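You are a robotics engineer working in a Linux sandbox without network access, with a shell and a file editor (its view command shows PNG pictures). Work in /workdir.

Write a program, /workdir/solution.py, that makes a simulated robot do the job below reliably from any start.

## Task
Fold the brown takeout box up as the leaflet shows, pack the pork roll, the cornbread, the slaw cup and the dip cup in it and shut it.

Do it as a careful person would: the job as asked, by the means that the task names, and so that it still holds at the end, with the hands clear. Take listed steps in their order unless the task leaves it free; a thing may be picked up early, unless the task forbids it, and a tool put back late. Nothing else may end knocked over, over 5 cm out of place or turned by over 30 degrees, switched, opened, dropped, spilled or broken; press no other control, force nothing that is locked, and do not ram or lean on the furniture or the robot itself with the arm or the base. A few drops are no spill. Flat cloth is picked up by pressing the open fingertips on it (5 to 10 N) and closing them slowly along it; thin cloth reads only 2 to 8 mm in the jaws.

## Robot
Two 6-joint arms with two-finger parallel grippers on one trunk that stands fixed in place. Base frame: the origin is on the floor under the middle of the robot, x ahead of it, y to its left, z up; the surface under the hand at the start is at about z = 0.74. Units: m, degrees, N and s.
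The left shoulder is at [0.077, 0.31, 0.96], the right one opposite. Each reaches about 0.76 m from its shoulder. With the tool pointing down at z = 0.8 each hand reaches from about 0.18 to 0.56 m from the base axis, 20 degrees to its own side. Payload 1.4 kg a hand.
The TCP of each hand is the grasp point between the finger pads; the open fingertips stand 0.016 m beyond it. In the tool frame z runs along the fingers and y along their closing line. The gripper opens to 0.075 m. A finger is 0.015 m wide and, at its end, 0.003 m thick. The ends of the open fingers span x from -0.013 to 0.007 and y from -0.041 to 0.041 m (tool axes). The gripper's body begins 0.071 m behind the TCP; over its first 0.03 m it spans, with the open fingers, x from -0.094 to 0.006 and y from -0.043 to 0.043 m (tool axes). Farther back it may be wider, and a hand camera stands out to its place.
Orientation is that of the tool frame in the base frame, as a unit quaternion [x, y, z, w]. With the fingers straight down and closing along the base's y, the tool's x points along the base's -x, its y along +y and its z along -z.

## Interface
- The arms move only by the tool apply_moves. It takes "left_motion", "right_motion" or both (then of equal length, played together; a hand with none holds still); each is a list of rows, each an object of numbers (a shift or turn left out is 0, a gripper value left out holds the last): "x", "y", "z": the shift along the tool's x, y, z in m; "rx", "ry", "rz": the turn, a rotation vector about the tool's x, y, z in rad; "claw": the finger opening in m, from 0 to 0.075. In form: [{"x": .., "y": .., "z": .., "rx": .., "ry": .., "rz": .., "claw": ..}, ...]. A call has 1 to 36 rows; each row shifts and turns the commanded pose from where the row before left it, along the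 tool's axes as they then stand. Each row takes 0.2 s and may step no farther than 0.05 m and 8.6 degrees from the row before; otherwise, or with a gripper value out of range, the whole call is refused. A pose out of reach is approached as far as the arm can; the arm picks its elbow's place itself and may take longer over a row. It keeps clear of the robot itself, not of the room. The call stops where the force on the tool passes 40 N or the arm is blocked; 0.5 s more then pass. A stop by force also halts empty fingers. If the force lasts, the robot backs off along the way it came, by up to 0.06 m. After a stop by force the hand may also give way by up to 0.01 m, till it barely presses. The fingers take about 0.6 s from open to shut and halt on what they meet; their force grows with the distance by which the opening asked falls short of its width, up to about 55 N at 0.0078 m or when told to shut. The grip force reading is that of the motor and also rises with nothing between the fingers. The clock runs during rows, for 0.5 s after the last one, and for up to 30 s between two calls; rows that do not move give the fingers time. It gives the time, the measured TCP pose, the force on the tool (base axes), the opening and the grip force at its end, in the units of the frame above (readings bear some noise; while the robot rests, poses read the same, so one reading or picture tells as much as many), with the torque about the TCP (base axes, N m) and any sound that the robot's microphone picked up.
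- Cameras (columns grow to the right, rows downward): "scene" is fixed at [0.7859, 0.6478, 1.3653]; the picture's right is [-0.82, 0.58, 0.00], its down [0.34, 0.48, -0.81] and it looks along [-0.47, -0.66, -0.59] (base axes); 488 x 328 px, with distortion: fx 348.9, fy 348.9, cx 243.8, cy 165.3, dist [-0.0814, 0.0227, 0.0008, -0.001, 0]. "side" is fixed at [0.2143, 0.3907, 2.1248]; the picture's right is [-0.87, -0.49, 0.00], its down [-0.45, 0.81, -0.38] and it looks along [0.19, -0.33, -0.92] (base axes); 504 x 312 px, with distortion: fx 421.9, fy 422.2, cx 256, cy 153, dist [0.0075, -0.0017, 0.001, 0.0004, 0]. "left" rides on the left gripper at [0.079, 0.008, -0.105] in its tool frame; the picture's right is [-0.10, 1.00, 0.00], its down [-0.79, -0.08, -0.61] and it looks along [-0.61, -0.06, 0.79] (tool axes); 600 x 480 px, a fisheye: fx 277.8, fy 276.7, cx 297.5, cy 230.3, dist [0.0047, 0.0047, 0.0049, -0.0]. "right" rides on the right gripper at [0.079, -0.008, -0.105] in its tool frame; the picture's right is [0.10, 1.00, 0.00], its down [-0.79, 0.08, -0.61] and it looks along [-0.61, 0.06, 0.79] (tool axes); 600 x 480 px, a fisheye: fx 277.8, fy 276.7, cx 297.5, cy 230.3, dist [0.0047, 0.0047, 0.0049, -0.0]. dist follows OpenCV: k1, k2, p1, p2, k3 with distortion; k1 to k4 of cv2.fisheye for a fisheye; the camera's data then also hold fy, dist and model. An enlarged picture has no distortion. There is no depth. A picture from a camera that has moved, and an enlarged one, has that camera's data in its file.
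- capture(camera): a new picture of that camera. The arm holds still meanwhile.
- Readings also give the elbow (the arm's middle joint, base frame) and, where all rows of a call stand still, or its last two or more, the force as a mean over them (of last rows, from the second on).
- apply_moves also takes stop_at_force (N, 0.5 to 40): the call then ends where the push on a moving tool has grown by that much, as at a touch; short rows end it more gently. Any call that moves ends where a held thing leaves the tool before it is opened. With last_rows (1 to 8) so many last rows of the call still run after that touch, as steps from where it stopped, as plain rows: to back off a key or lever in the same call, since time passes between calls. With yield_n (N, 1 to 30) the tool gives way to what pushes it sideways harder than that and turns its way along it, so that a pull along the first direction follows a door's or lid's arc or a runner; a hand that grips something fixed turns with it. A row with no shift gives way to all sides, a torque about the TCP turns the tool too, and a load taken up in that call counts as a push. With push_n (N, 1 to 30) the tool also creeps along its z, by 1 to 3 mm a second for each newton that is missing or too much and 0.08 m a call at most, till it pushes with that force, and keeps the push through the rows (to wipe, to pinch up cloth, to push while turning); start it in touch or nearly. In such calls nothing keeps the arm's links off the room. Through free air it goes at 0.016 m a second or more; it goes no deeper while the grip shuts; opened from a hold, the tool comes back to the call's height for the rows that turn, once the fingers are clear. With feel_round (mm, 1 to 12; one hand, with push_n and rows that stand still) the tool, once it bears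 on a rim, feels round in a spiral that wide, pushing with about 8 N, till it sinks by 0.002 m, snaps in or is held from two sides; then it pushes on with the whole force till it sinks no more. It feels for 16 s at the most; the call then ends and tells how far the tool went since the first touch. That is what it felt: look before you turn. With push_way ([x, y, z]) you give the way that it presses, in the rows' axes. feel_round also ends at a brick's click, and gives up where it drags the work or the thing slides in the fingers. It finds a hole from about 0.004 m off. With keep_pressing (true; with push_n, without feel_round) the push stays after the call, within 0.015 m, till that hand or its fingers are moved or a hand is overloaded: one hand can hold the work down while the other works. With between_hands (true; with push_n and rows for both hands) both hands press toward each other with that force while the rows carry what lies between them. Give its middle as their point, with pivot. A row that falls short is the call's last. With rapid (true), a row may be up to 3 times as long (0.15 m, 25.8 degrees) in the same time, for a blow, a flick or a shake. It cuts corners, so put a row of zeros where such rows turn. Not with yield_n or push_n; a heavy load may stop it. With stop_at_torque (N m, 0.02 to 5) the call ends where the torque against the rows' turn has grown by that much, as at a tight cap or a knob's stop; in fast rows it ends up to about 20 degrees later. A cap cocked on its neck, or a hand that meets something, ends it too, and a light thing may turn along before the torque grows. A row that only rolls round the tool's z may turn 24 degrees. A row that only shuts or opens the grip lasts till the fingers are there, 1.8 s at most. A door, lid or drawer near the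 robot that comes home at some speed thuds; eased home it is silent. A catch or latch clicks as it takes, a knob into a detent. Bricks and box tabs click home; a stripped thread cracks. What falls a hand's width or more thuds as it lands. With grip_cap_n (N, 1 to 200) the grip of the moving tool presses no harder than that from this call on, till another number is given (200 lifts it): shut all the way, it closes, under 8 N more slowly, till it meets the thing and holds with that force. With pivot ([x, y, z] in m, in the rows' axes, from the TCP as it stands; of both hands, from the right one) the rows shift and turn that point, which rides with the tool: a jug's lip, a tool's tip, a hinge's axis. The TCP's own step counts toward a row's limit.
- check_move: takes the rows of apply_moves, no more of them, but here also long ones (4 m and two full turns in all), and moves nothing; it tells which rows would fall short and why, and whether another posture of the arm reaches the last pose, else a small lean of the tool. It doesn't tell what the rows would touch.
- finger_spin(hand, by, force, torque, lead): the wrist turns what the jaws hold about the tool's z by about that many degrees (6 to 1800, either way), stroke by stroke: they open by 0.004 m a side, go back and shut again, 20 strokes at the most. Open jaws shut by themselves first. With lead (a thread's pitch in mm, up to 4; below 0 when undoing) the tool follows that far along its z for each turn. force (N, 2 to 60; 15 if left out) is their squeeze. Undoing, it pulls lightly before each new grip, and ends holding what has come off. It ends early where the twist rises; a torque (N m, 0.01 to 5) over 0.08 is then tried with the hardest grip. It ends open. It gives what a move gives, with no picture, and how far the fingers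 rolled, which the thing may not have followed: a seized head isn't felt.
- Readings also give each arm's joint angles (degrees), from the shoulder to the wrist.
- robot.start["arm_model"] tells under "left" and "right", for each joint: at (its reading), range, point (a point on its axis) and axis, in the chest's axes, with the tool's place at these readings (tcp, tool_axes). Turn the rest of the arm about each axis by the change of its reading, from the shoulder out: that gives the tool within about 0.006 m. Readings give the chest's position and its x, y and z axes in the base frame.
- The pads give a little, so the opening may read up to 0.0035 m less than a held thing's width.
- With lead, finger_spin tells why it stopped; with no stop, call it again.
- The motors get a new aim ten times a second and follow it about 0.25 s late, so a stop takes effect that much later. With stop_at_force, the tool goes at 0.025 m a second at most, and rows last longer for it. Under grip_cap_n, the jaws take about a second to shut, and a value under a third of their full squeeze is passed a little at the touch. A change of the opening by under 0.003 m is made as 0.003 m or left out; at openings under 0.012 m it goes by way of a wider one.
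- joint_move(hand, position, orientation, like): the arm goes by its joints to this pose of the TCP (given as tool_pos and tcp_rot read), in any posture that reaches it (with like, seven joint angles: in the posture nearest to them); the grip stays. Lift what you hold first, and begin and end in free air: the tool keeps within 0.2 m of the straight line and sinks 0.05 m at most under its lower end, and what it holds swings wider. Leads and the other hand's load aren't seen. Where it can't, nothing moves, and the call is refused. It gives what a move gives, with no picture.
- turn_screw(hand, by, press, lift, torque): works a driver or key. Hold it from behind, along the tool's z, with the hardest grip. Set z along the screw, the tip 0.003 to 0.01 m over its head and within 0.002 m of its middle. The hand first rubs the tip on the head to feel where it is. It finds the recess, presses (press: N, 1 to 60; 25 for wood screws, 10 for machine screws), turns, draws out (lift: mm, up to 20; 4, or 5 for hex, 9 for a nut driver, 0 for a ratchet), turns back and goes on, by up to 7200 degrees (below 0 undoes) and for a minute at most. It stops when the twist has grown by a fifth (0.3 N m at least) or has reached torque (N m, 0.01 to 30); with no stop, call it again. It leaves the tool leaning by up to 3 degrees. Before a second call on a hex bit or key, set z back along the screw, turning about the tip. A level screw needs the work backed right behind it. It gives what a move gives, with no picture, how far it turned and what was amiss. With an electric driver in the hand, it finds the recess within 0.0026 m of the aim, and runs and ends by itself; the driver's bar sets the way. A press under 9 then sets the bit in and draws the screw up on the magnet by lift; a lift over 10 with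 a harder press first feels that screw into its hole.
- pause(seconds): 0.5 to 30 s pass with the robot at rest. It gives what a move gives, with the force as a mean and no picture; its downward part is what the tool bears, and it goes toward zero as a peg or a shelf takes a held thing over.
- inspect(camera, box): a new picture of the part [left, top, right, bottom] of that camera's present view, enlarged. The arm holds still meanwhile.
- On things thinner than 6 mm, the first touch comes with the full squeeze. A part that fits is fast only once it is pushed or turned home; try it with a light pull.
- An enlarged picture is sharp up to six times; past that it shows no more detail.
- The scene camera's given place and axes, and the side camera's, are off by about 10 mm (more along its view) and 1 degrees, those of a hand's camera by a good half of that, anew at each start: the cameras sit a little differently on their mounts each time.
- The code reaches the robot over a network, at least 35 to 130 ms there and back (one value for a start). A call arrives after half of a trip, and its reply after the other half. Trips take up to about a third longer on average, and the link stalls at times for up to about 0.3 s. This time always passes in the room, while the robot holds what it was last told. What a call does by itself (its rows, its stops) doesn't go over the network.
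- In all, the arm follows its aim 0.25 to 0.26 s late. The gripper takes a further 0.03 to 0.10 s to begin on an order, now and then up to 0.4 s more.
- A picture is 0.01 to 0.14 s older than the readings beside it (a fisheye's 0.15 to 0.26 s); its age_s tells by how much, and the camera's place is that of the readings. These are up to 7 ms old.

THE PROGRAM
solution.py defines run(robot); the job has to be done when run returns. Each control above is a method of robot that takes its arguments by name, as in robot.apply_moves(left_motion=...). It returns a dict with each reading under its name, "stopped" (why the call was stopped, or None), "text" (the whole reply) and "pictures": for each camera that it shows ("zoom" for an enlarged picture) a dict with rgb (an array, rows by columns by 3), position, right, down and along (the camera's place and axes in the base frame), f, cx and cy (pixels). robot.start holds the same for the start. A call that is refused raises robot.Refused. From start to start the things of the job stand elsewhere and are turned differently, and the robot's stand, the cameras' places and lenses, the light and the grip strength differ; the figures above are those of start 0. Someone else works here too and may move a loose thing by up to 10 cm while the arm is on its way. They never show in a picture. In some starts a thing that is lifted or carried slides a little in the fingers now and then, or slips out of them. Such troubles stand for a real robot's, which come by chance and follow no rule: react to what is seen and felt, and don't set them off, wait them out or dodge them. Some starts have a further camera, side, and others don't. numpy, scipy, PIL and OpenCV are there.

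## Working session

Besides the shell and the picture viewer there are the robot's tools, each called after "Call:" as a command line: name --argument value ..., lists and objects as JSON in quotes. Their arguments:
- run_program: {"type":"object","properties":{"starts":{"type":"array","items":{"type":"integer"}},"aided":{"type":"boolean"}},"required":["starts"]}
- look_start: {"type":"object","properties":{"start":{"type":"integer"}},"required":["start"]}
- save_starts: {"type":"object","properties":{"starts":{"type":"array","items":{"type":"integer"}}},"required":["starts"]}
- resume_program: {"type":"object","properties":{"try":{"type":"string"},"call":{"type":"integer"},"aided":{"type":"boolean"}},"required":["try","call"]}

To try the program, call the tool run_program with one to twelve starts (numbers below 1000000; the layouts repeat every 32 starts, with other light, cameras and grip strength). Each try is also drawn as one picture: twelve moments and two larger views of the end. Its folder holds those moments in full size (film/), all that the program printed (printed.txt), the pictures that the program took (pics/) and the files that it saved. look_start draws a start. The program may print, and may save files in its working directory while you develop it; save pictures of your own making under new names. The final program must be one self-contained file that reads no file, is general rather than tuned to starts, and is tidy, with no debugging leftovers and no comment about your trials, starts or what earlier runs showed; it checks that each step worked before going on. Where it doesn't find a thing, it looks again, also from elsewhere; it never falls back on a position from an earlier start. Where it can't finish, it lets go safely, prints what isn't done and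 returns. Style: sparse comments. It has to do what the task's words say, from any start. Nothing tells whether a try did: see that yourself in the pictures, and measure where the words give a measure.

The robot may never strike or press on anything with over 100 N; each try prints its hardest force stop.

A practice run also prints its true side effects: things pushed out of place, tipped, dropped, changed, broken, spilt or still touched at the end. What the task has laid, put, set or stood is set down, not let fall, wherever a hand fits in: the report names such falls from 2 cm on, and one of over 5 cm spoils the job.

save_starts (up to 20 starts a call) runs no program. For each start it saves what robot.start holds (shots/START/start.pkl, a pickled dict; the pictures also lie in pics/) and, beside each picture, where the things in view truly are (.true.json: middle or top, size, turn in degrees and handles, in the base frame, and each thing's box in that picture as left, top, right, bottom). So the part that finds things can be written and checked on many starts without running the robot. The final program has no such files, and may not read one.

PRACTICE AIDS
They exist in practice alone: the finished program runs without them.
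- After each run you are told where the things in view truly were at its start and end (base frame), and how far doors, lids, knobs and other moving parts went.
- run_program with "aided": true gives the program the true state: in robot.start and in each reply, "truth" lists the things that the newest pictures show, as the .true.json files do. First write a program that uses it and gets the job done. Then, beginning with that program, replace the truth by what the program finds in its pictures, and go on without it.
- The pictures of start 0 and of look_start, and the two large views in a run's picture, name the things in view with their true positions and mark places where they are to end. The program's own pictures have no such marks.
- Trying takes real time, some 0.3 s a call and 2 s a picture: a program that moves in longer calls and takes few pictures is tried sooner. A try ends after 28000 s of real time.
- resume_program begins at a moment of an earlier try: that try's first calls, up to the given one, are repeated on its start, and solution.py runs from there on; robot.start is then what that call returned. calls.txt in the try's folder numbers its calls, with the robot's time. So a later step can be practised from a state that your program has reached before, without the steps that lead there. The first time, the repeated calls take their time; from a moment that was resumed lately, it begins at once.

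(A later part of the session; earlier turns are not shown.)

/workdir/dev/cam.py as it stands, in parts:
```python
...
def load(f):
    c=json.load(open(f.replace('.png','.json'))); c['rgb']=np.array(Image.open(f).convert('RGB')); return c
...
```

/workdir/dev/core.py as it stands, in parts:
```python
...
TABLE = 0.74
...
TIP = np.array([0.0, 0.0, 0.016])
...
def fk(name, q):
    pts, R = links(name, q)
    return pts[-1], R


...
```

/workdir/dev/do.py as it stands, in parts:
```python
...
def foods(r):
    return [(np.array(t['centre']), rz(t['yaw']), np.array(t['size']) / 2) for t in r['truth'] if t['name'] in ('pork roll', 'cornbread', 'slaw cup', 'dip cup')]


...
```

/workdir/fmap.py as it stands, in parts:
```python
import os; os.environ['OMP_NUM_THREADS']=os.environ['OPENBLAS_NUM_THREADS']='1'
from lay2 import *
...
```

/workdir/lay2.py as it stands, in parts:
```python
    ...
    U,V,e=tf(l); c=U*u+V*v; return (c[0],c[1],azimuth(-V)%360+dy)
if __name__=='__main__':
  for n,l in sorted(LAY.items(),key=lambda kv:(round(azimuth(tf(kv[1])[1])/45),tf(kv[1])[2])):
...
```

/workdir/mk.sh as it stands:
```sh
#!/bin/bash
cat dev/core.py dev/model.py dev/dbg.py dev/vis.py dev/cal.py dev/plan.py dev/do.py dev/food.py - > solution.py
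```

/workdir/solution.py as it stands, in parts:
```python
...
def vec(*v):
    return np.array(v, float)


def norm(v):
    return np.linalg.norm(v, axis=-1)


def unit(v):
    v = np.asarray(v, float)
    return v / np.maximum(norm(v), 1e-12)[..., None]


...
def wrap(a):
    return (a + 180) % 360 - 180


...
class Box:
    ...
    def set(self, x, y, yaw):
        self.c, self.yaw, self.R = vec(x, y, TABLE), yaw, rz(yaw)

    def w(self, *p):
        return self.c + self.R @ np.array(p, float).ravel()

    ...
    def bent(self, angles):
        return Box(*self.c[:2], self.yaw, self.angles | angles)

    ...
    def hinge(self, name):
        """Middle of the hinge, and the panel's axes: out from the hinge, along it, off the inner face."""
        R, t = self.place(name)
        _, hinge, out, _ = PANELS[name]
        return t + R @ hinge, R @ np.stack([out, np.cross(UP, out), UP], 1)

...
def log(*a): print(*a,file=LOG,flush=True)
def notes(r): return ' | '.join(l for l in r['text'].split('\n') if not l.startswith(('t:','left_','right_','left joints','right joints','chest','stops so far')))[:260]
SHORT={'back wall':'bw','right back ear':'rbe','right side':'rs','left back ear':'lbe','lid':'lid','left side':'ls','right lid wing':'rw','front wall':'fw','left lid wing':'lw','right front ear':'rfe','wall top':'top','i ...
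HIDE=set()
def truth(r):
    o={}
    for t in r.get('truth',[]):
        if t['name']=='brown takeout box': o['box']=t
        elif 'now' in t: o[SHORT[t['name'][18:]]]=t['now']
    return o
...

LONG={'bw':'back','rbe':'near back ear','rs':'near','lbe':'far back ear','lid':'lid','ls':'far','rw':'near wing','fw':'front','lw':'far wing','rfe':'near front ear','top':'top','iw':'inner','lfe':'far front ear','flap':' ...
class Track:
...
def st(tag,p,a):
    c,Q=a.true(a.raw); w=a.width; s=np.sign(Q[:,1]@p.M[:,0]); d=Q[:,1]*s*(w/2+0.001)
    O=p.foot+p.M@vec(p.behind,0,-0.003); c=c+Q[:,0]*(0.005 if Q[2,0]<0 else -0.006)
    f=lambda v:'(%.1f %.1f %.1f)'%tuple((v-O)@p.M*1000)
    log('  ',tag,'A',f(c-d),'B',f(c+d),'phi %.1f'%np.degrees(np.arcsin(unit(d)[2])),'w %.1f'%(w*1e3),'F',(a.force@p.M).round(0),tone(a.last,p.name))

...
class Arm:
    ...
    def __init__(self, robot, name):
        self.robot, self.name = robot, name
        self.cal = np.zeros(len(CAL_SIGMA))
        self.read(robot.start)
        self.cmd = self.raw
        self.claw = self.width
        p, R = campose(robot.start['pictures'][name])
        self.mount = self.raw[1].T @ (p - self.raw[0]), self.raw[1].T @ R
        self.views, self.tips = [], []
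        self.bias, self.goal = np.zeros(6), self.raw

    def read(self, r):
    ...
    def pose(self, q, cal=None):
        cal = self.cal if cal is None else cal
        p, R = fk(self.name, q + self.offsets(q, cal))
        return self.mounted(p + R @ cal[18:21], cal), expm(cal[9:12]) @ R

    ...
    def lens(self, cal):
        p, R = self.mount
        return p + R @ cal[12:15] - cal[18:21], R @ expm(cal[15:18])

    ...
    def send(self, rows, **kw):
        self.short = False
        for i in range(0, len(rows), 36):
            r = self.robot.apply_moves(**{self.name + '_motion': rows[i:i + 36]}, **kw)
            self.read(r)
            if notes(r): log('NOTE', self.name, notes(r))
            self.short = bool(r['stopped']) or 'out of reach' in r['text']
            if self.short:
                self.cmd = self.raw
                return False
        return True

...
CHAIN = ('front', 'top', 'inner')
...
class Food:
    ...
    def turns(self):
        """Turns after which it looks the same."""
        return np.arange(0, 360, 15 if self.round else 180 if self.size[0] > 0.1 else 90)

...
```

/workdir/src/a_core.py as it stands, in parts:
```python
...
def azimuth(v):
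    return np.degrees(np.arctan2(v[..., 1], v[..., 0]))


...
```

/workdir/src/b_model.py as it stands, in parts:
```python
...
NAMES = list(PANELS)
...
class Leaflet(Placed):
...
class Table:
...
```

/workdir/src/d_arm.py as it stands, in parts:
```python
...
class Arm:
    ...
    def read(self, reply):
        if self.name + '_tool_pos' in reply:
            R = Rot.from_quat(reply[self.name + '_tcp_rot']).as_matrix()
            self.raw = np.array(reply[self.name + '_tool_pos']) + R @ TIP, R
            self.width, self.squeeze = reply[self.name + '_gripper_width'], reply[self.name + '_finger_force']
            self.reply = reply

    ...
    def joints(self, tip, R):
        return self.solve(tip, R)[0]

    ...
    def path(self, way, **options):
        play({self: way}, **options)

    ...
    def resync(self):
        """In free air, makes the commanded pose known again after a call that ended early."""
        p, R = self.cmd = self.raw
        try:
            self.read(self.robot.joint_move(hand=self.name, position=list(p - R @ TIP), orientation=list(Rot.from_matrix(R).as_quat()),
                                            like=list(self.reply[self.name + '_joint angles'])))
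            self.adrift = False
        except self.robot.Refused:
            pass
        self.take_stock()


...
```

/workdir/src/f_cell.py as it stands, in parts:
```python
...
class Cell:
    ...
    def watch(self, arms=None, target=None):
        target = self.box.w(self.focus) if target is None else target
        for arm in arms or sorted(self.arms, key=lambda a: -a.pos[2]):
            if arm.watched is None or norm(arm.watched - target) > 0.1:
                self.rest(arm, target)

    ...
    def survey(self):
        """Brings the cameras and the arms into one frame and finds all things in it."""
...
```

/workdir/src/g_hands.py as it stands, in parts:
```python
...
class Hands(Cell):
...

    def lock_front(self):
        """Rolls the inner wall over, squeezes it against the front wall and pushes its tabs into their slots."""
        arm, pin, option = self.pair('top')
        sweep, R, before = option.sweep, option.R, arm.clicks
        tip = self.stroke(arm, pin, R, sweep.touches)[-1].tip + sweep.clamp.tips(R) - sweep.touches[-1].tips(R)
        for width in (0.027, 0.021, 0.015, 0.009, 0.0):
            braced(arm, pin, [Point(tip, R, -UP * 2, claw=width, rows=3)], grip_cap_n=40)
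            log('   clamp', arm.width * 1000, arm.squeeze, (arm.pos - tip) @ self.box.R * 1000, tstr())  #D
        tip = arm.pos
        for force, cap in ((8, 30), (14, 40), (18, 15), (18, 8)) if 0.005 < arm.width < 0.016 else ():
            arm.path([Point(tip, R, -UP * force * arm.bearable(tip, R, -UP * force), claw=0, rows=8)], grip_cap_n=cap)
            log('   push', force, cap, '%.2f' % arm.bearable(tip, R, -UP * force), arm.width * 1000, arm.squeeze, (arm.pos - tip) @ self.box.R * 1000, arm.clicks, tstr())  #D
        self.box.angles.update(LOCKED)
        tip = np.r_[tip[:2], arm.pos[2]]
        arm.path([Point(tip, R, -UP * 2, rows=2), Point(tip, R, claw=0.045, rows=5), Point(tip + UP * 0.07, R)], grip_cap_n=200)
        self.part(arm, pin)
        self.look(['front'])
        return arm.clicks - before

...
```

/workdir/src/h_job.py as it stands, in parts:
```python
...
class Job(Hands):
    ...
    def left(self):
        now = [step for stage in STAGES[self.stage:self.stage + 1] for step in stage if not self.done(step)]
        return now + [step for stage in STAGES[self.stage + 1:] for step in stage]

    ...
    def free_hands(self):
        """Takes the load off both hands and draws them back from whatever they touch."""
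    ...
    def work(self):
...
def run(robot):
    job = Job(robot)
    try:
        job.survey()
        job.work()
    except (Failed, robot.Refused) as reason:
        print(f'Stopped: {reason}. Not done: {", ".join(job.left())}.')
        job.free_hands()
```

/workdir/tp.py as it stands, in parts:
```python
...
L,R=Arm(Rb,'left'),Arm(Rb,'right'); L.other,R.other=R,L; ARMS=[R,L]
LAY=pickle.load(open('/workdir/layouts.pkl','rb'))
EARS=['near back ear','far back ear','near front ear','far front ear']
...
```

```bash
mkdir -p /workdir/dbg; cd /workdir; cat > dbg/dbg.py <<'E'


import pickle, time, sys, traceback, resource
np.set_printoptions(suppress=True, linewidth=220, precision=1)
LOG = None
TAP = None
def log(*a):
    global LOG
    LOG = LOG or open('log.txt', 'w')
    print(re.sub(r' +', ' ', ' '.join(str(x) for x in a)).replace('[ ', '['), file=LOG, flush=True)
LONG = {'back wall': 'back', 'right back ear': 'near back ear', 'right side': 'near', 'left back ear': 'far back ear', 'lid': 'lid', 'left side': 'far', 'right lid wing': 'near wing', 'front wall': 'front',
        'left lid wing': 'far wing', 'right front ear': 'near front ear', 'wall top': 'top', 'inner wall': 'inner', 'left front ear': 'far front ear', 'lid flap': 'flap'}
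def abbr(n): return ''.join(w[0] for w in n.split()) if ' ' in n else n
class Tap:
    def __init__(s, robot, n=0):
        s.r, s.start, s.Refused, s.n, s.t = robot, robot.start, robot.Refused, n, 0
        s.now, s.known, s.off, s.last = {}, {}, None, robot.start
        s.take(robot.start, True)
        for p in s.start.get('pictures', {}).values(): p['call'] = 0
    def take(s, r, moved):
        if moved: s.now = {}
        for t in r.get('truth') or []:
            if t['name'] == 'brown takeout box': s.now['box'] = (*t['centre'][:2], t['yaw'], t['tilt'])
            elif 'now' in t: s.now[LONG[t['name'][18:]]] = t['now']
            elif t['name'] in Food.KINDS: s.now[t['name']] = (*t['centre'], t['yaw'], t['tilt'])
        s.known.update(s.now)
    def __getattr__(s, name):
        def call(**kw):
            try: r = getattr(s.r, name)(**kw)
            except s.Refused as e:
                log('REFUSED', name, e); raise
            s.n += 1; s.last = r; s.t = r.get('t', s.t)
            s.take(r, name not in ('capture', 'inspect'))
            for p in (r.get('pictures') or {}).values(): p['call'] = s.n
            if name not in ('capture', 'inspect'):
                x = ' | '.join(l for l in r['text'].split('\n') if not l.startswith(('t:', 'left_', 'right_', 'left joints', 'right joints', 'chest', 'stops so far', 'truth')))[:330]
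                if r.get('stopped') or 'heard' in x or 'out of reach' in x or name == 'joint_move': log('  !!', s.n, name, x)
            return r
        return call
def tstr(name=None):
    o = TAP.now; b = o.get('box')
    out = f"<{b[0]*1000:.0f} {b[1]*1000:.0f} {b[2] % 360:.0f}{' t%d' % b[3] if b[3] else ''}> " if b else ''
    keys = [k for k in NAMES if k in o and (k in name if isinstance(name, (list, tuple)) else k == name if name else abs(o[k]) > 1.6)]
    return out + ' '.join(f'{abbr(k)}={o[k]:.0f}' for k in keys)
def fstr(name):
    f = TAP.now.get(name)
    return '<%.0f %.0f %.0f %.0f t%.0f>' % (f[0] * 1000, f[1] * 1000, f[2] * 1000, f[3], f[4]) if f else '<?>'
def say(arm, t, tip, slid):
    names = CHAIN if t.name == 'inner' else ['back', 'lid'] if t.name == 'lid' else ['back', 'lid', 'flap'] if isinstance(t, Cage) else [t.name]
    rel = {'near': ['near front ear'], 'far': ['far front ear']}.get(t.name, [t.name.split()[0]] if 'ear' in t.name.split() else ['back', 'lid'] if 'wing' in t.name else [])
    log('    ', TAP.n, abbr(t.name), ' '.join('%.0f' % t.box.angles[n] for n in names), 'err', np.round((arm.pos - tip) @ t.box.R * 1000).astype(int), 'pin', np.round((slid @ t.box.R * 1000)[:2]).astype(int), tstr(list(names) + rel))
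def st(tag, p, a):
    c, Q = a.pose(a.q); w = a.width; s = np.sign(Q[:, 1] @ p.M[:, 0]); d = Q[:, 1] * s * (w / 2 + 0.001)
    O = p.box.bent({p.name: 0}).hinge(p.name)[0]; c = c + Q[:, 0] * p.corner
    f = lambda v: '(%.1f %.1f)' % tuple(((v - O) @ p.M * 1000)[::2])
    log('    ', TAP.n, tag, 'A', f(c - d), 'B', f(c + d), 'phi %.1f' % np.degrees(np.arcsin(unit(d)[2])), 'w %.1f' % (w * 1e3), 'sq', a.squeeze, tstr(CHAIN if p.name == 'top' else p.name))
class Pk(pickle.Pickler):
    def persistent_id(s, o):
        if isinstance(o, type) and globals().get(o.__name__) is o and o.__module__ == Box.__module__: return o.__name__
        if o is TAP and o is not None: return 'TAP'
class Un(pickle.Unpickler):
    def persistent_load(s, k): return globals()[k]
NOTES = None
def note(kind, **data):
    global NOTES
    NOTES = NOTES or open('notes.pkl', 'wb')
    if 'shots' in data: data['shots'] = [(*s.args, {k: v for k, v in s.lens.items() if k != 'rgb'}) for s in data['shots']]
    Pk(NOTES).dump(dict(data, kind=kind, call=TAP.n, truth=dict(TAP.now), known=dict(TAP.known), off=TAP.off)); NOTES.flush()
OVERRIDE = True
def true_pose():
    b = TAP.now.get('box')
    return None if b is None or TAP.off is None else vec(*b[:3]) + TAP.off
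def judge(cell, seen):
    box, p = cell.box, true_pose()
    if p is None:
        log('  LOOK', TAP.n, seen, box.pose * [1000, 1000, 1], ' '.join('%s=%.0f' % (abbr(k), v) for k, v in box.angles.items() if v)); return seen
    e = box.pose - p; e[2] = wrap(e[2])
    bad = norm(e[:2]) > 0.008 or abs(e[2]) > 2.5 or not seen
    wrong = [k for k in NAMES if k in TAP.now and abs(TAP.now[k] - box.angles[k]) > 8 and not (k in ('top', 'inner') and box.angles['front'] > 60)]
    log('  LOOK', TAP.n, seen, 'err', e * [1000, 1000, 1], ' '.join('%s=%.0f/%s' % (abbr(k), v, '%.0f' % TAP.now[k] if k in TAP.now else '?') for k, v in box.angles.items() if v or abs(TAP.now.get(k, 0)) > 2), 'WRONG' * bool(bad or wrong), wrong or '')
    if OVERRIDE:
        if bad: box.set(*p)
        box.angles.update({k: TAP.now[k] for k in wrong})
        return True
    return seen
def judge_food(cell, name, found, near, spread, floor):
    f = TAP.now.get(name)
    if TAP.off is None and 'box' in TAP.known:
        TAP.off = cell.box.pose - TAP.known['box'][:3]; TAP.off[2] = wrap(TAP.off[2]); log('  off', TAP.off * [1000, 1000, 1])
    if f is None:
        log('  FOOD', TAP.n, name, found and found.pose * [1000, 1000, 1], found and '%.2f %.0f' % found.fit); return found
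    true = Food(name, *(vec(*f[:2]) + TAP.off[:2]), f[3], floor)
    there = (np.abs(true.c - near)[:2] < spread).all()
    e = None
    if found:
        e = found.pose - true.pose; per = true.turns()[1]; e[2] = 0 if true.round else (e[2] + per / 2) % per - per / 2
    bad = there != bool(found) and (not found or norm(e[:2]) > 0.015) or found and (norm(e[:2]) > 0.015 or abs(e[2]) > 10)
    log('  FOOD', TAP.n, name, 'err', None if e is None else e * [1000, 1000, 1], found and '%.2f %.0f' % found.fit, 'WRONG' * bool(bad), '' if there else 'not there')
    return (true if there else None) if bad and OVERRIDE else found
class Halt(Exception): pass
HALT = lambda job, step: False
def checkpoint(job, step):
    log('== %s (try %d) call %d t %.0f cpu %.0f' % (step, job.tries[step] + 1, TAP.n, TAP.t, time.process_time()), job.box.pose * [1000, 1000, 1])
    with open('ck_%d.pkl' % TAP.n, 'wb') as f:
        pics = job.lenses; job.lenses = {k: dict(p, rgb=np.broadcast_to(np.uint8(0), p['rgb'].shape).shape) for k, p in pics.items()}
        Pk(f).dump((job, TAP.n, TAP.off, TAP.known, RANDOM.bit_generator.state)); job.lenses = pics
    if HALT(job, step): raise Halt()
def load_job(path):
    job, TAP.n, TAP.off, TAP.known, RANDOM.bit_generator.state = Un(open(path, 'rb')).load()
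    job.lenses = {k: dict(p, rgb=np.zeros(p['rgb'], np.uint8)) for k, p in job.lenses.items()}
    return job
RESUME = None
EXTRA = None
_print = print
def print(*a, **k):
    if 'file' not in k: log('PRINT', *a)
    _print(*a, **k)
def run(robot):
    global TAP
    TAP = Tap(robot)
    job = load_job(RESUME) if RESUME else Job(TAP)
    try:
        try:
            if not RESUME: job.survey()
            EXTRA(job) if EXTRA else job.work()
        except (Failed, robot.Refused) as reason:
            print(f'Stopped: {reason}. Not done: {", ".join(job.left())}.')
            job.free_hands()
    except Halt: pass
    except Exception: log(traceback.format_exc())
    log('END call', TAP.n, 't', TAP.t, 'cpu %.0f' % time.process_time(), 'mem', resource.getrusage(0).ru_maxrss // 1024, ' '.join('%s=%.0f' % (abbr(k), TAP.known[k]) for k in NAMES if k in TAP.known))
E
cat > build.py <<'E'
#!/usr/bin/env python3
# build.py dev [tail text from stdin] | final
import sys, glob, re
src = ''.join(open(f).read() for f in sorted(glob.glob('/workdir/src/?_*.py')))
def dev(tail=''): return src + open('/workdir/dbg/dbg.py').read() + tail
def final(): return ''.join(l for l in src.splitlines(True) if not l.rstrip().endswith('#D'))
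if __name__ == '__main__':
    text = final() if sys.argv[1] == 'final' else dev(' '.join(sys.argv[2:]).replace('\\n', '\n') + '\n')
    compile(text, 'solution.py', 'exec')
    open('/workdir/solution.py', 'w').write(text); print(len(text.splitlines()), 'lines')
E
chmod +x build.py; ./build.py dev "HALT = lambda job, step: True"; python3 -m pyflakes solution.py 2>&1 | head; cat > lint.py <<'E'
import ast, builtins, sys, symtable
from build import *
for nm,text in (('dev',dev()),('final',final())):
    t=symtable.symtable(text,'s','exec'); top={s.get_name() for s in t.get_symbols() if s.is_assigned() or s.is_imported() or s.is_namespace()}
    used=set()
    def walk(t):
        for s in t.get_symbols():
            if s.is_referenced() and s.is_global():
                used.add(s.get_name())
                if s.get_name() not in top and not hasattr(builtins,s.get_name()): print(nm,'undefined',s.get_name(),t.get_name())
        for c in t.get_children(): walk(c)
    walk(t)
    if nm=='final':
        print('unused',sorted(top-used-{'run'}))
        tree=ast.parse(text); attrs={n.attr for n in ast.walk(tree) if isinstance(n,ast.Attribute) and isinstance(n.ctx,ast.Load)}
        print('unused methods',[f.name for c in ast.walk(tree) if isinstance(c,ast.ClassDef) for f in c.body if isinstance(f,ast.FunctionDef) and f.name not in attrs and f.name!='__init__'])
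        print('unused attrs',{n.attr for n in ast.walk(tree) if isinstance(n,ast.Attribute) and isinstance(n.ctx,ast.Store)}-attrs)
E
python3 lint.py
```

```text
2687 lines
python3.13: No module named pyflakes
unused ['CUT', 'name', 'rim_of', 'sides_of']
unused methods []
unused attrs set()
```

```bash
cd /workdir; sed -i '/^CUT = /d' src/b_model.py; cat > mock.py <<'E'
import sys, os, pickle, time
os.environ['OMP_NUM_THREADS']='1'; os.environ['OPENBLAS_NUM_THREADS']='1'
sys.path.insert(0,'/workdir')
import build
exec(compile(build.dev(),'/workdir/mock_src.py','exec')); open('/workdir/mock_src.py','w').write(build.dev())
LAY=pickle.load(open('/workdir/layouts.pkl','rb'))
def table_of(l):
    yaw=azimuth(l['outs'][0]); t=Table(yaw,np.full(4,9.0))
    for o,r in zip(l['outs'],l['reach']): t.reaches[np.argmax(t.outs@o)]=r
    k=np.argmin(np.abs(wrap(yaw+np.arange(0,360,90)-l['box'][2])))
    return Table(yaw+90*k,np.roll(t.reaches,-k))
class Mock:
    class Refused(Exception): pass
    def __init__(s,n):
        s.start=pickle.load(open(f'/workdir/shots/{n if n!=31 else 63}/start.pkl','rb')); s.t=0; s.job=None; s.hold=None; s.rows=0
    def reply(s):
        r={'stopped':None,'text':'','t':s.t}
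        fr=sys._getframe(); names=[]
        while fr: names.append(fr.f_code.co_name); fr=fr.f_back
        for a in s.job.arms:
            p,R=fk(a.name,a.joints(*a.goal)); w=a.claw; sq=0
            if a.claw==0 and 'carry' in names and 'hover' not in names: w=0.048
            if a.claw<0.01 and ('haul' in names or 'lock_front' in names) and 'travel' not in names and 'pair' not in names: w=0.01
            if 'nip' in names: sq=10
            r|={a.name+'_tool_pos':p-R@TIP,a.name+'_tcp_rot':Rot.from_matrix(R).as_quat(),a.name+'_gripper_width':w,a.name+'_finger_force':sq,a.name+'_joint angles':[0]*7}
        if 'lock_front' in names and s.cap==8: r['text']='left heard: click, click'
        return r
    def apply_moves(s,left_motion=None,right_motion=None,grip_cap_n=None):
        s.cap=grip_cap_n
        for m in (left_motion,right_motion):
            for r in m or []:
                assert norm(vec(r['x'],r['y'],r['z']))<=0.05 and np.degrees(norm(vec(r['rx'],r['ry'],r['rz'])))<=8.6 and 0<=r.get('claw',0)<=0.075,r
        n=len(left_motion or right_motion); assert 1<=n<=36
        s.t+=0.2*n+0.65; s.rows+=n; return s.reply()
    def pause(s,seconds): s.t+=seconds; return s.reply()
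class MJob(Job):
    def setup(s,l):
        s.box=Box(*l['box']); s.leaflet=Leaflet(*l['leaflet']); s.table=table_of(l); s.foods={k:Food(k,*v) for k,v in l['foods'].items()}; s.watch(); s.events=[]
    def shot(s,*a,**k): return None
    def look(s,turned=(),spread=0.0,hands=None):
        if not hands: s.watch()
        else: s.box.angles[turned[0]]+=6
    def glance(s,arm): pass
    def spot(s,name,shots,near,spread,floor=TABLE): return s.foods[name]
    def drag(s,arm,spot,stance,goal,load):
        s.events.append('D%.0f'%(norm(goal.c-s.box.c)*1000)); super().drag(arm,spot,stance,goal,load)
    def haul(s,o): c=s.box.c; super().haul(o); s.events.append('H%.0f'%(norm(c-s.box.c)*1000))
    def shelve(s,name,claimed): s.events.append('S:'+name[:4]); super().shelve(name,claimed)
    def do(s,step): super().do(step); s.events.append(abbr(step))
    def recover(s,step): s.events.append('!'+abbr(step).upper()); super().recover(step)
def play_layout(n):
    global TAP,LOG,NOTES
    os.makedirs(f'/tmp/mock/{n}',exist_ok=True); os.chdir(f'/tmp/mock/{n}'); os.system('rm -f ck_*'); LOG=NOTES=None
    m=Mock(n); TAP=Tap(m); job=m.job=MJob(TAP); c=time.process_time(); res='ok'
    job.setup(LAY[n])
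    try: job.work()
    except Failed as e: res='FAILED '+str(e)
    _print(n,res,'t %.0f calls %d cpu %.0f'%(m.t,TAP.n,time.process_time()-c),' '.join(job.events),flush=True)
    return job
if __name__=='__main__':
    for n in sys.argv[1:]:
        try: play_layout(int(n))
        except Exception: _print(n,traceback.format_exc())
E
time python3 mock.py 17; grep -v '^ [0-9]' /tmp/mock/17/log.txt | head -80
```

```text
17 ok t 661 calls 404 cpu 81 near far ffe nfe fbe nbe D60 top H161 pack H241 fw nw flap H165 back shut
== near (try 1) call 2 t 6 cpu 1 [417.1 -210.4 175.7]
 nip 0.96 near right level -2.0 top 40 [0. 0. -1.] [0. -1. 0.]
 pair 0.77 near left z [-0.2 0.6 -0.8] x [0.1 -0.8 -0.6] pin [-40. -0.] [0.2 -0.4 -0.9]
 pin right [0. 0. 0.]
 crease short 0.9 a 129.3 sunk 0.0 [0.3 -0. 5.6] 
 crease short 0.9 a 129.3 sunk 0.0 [0.3 -0. 11.2] 
 crease short 0.9 a 129.3 sunk 0.0 [0.4 -0. 14.8] 
 crease short 0.9 a 129.3 sunk 0.0 [0.5 -0. 14.8] 
 crease short 0.9 a 129.3 sunk 0.0 [0.5 -0. 14.8] 
 crease short 0.9 a 129.3 sunk 0.0 [0.6 -0. 14.8] 
 crease short 0.9 a 129.3 sunk 0.0 [0.7 -0. 14.8] 
 crease short 0.9 a 129.3 sunk 0.0 [0.8 -0. 14.8] 
 crease short 0.9 a 129.3 sunk 0.0 [0.8 -0. 14.8] 
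 crease short 0.9 a 129.3 sunk 0.0 [0.9 -0. 14.8] 
 crease short 0.9 a 129.3 sunk 0.0 [1. -0. 14.8] 
 held 
== far (try 1) call 37 t 61 cpu 6 [417.1 -210.4 175.7]
 nip 1.00 far right level -2.0 top 40 [0. 0. -1.] [0. 1. 0.]
 pair 0.56 far right z [-0.2 -0.3 -0.9] x [0.9 -0.4 -0.1] pin [40. -60.] [-0.1 0.6 -0.8]
 pin left [-0. 0. -0.]
 crease short 0.7 a 127.1 sunk 0.0 [0.2 -0. 5.6] 
 crease short 0.7 a 127.1 sunk 0.0 [0.2 0. 10.2] 
 crease short 0.7 a 127.1 sunk 0.0 [0.3 -0. 10.4] 
 crease short 0.7 a 127.1 sunk 0.0 [0.3 0. 10.4] 
 crease short 0.7 a 127.1 sunk 0.0 [0.4 -0. 10.4] 
 crease short 0.7 a 127.1 sunk 0.0 [0.5 -0. 10.4] 
 crease short 0.7 a 127.1 sunk 0.0 [0.5 -0. 10.4] 
 crease short 0.7 a 127.1 sunk 0.0 [0.6 0. 10.4] 
 crease short 0.7 a 127.1 sunk 0.0 [0.6 -0. 10.4] 
 crease short 0.7 a 127.1 sunk 0.0 [0.7 -0. 10.4] 
 crease short 0.7 a 127.1 sunk 0.0 [0.7 -0. 10.4] 
 held 
== far front ear (try 1) call 72 t 116 cpu 10 [417.1 -210.4 175.7]
 pair 0.60 far front ear right z [-0.2 -0.1 -1. ] x [-0.6 0.8 0. ] pin [50. -180.] [-0.8 0.1 -0.6]
 pin left [0. 0. -0.]
 held 
== near front ear (try 1) call 90 t 147 cpu 16 [417.1 -210.4 175.7]
 pair 0.88 near front ear left z [-0.1 0.1 -1. ] x [0.6 0.8 0. ] pin [50. 50.] [-0.1 -0.2 -1. ]
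 pin right [-0. -0. -0.]
 held 
== far back ear (try 1) call 108 t 173 cpu 19 [417.1 -210.4 175.7]
 pair 0.80 far back ear right z [-0.2 -0.3 -0.9] x [-0.1 -0.9 0.3] pin [50. -120.] [0.1 0.3 -0.9]
 pin left [0. 0. -0.]
 held 
== near back ear (try 1) call 126 t 201 cpu 22 [417.1 -210.4 175.7]
 pair 0.84 near back ear right z [0.1 -0.1 -1. ] x [0.6 -0.8 0.2] pin [50. -120.] [0. 0. -1.]
 pin left [-0. 0. 0.]
 held 
== top (try 1) call 144 t 229 cpu 24 [417.1 -210.4 175.7]
 try top [410. -270. 180.] cost 3.17 merit 0.77
 move 1.00 right 1 [417.1 -210.4 175.7] [410. -270. 180.]
 left [-3.4 -59.7 0. ] 4.3 
 left [0. 0. 0.] 0.0 
 nip 0.62 top right level -2.0 top 40 [0. -0.4 -0.9] [0. 0.9 -0.4]
 nip 0.62 top right level -2.0 top 40 [0. -0.4 -0.9] [0. 0.9 -0.4]
 pair 0.94 top left z [-0.6 0.1 -0.8] x [0.8 0.1 -0.6] pin [-0. 30.] [0. -0.3 -0.9]
 pin right [0. 0. -0.]
 clamp 27.0 0 [0. -0. 0.] 
 clamp 21.0 0 [0. -0. 0.] 
 clamp 15.0 0 [0. -0. 0.] 
 clamp 10.0 0 [0. -0. 0.] 
 clamp 10.0 0 [0. -0. 0.] 
 push 8 30 1.00 10.0 0 [0. -0. 0.] 0 
 push 14 40 0.75 10.0 0 [0. -0. 0.] 0 
 push 18 15 0.59 10.0 0 [0. -0. 0.] 0 
 !! 194 apply_moves left heard: click, click
 push 18 8 0.59 10.0 0 [0. -0. 0.] 2 
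== pack (try 1) call 198 t 315 cpu 31 [410. -270. 180.]
 try pack [390. -110. 164.] cost 2.17 merit 0.63
 move 1.00 right 1 [410. -270. 180.] [390. -110. 164.]
 wall 10.0 0
 left [0. 0. 0.] 
 carry 0.88 pork roll right [5. 0. 11.4] [0.5 0. -0.9] [375.4 -160.9 164. ] -14
 seen [0. 0. 0.] 0.0
 shut 48.0 0 [-0. -0. 0.] <?>
 leg 48.0 0 [-0. -0. 0.] <?>
 leg 48.0 0 [-0. -0. 0.] <?>
 down 48.0 [-0. -0. -3.] <?>
 packed pork roll [-0. 53. -180.]
 carry 0.69 cornbread left [0.4 0.7 14.5] [0.1 0.2 -1. ] [344.6 -61.6 164. ] -70
real	1m22.226s
user	1m20.777s
sys	0m1.296s
```

```bash
cd /workdir; cp mock.py /tmp/mock_run.py; (nice python3 mock.py 0 1 2 3 4 5 6 7 8 9 10 11 12 13 14 15 16 18 19 20 21 22 23 24 25 26 27 28 29 30 31 > mock1.txt 2>&1 &) ; sleep 3; ./build.py dev "HALT = lambda job, step: True"
```

```text
2686 lines
```

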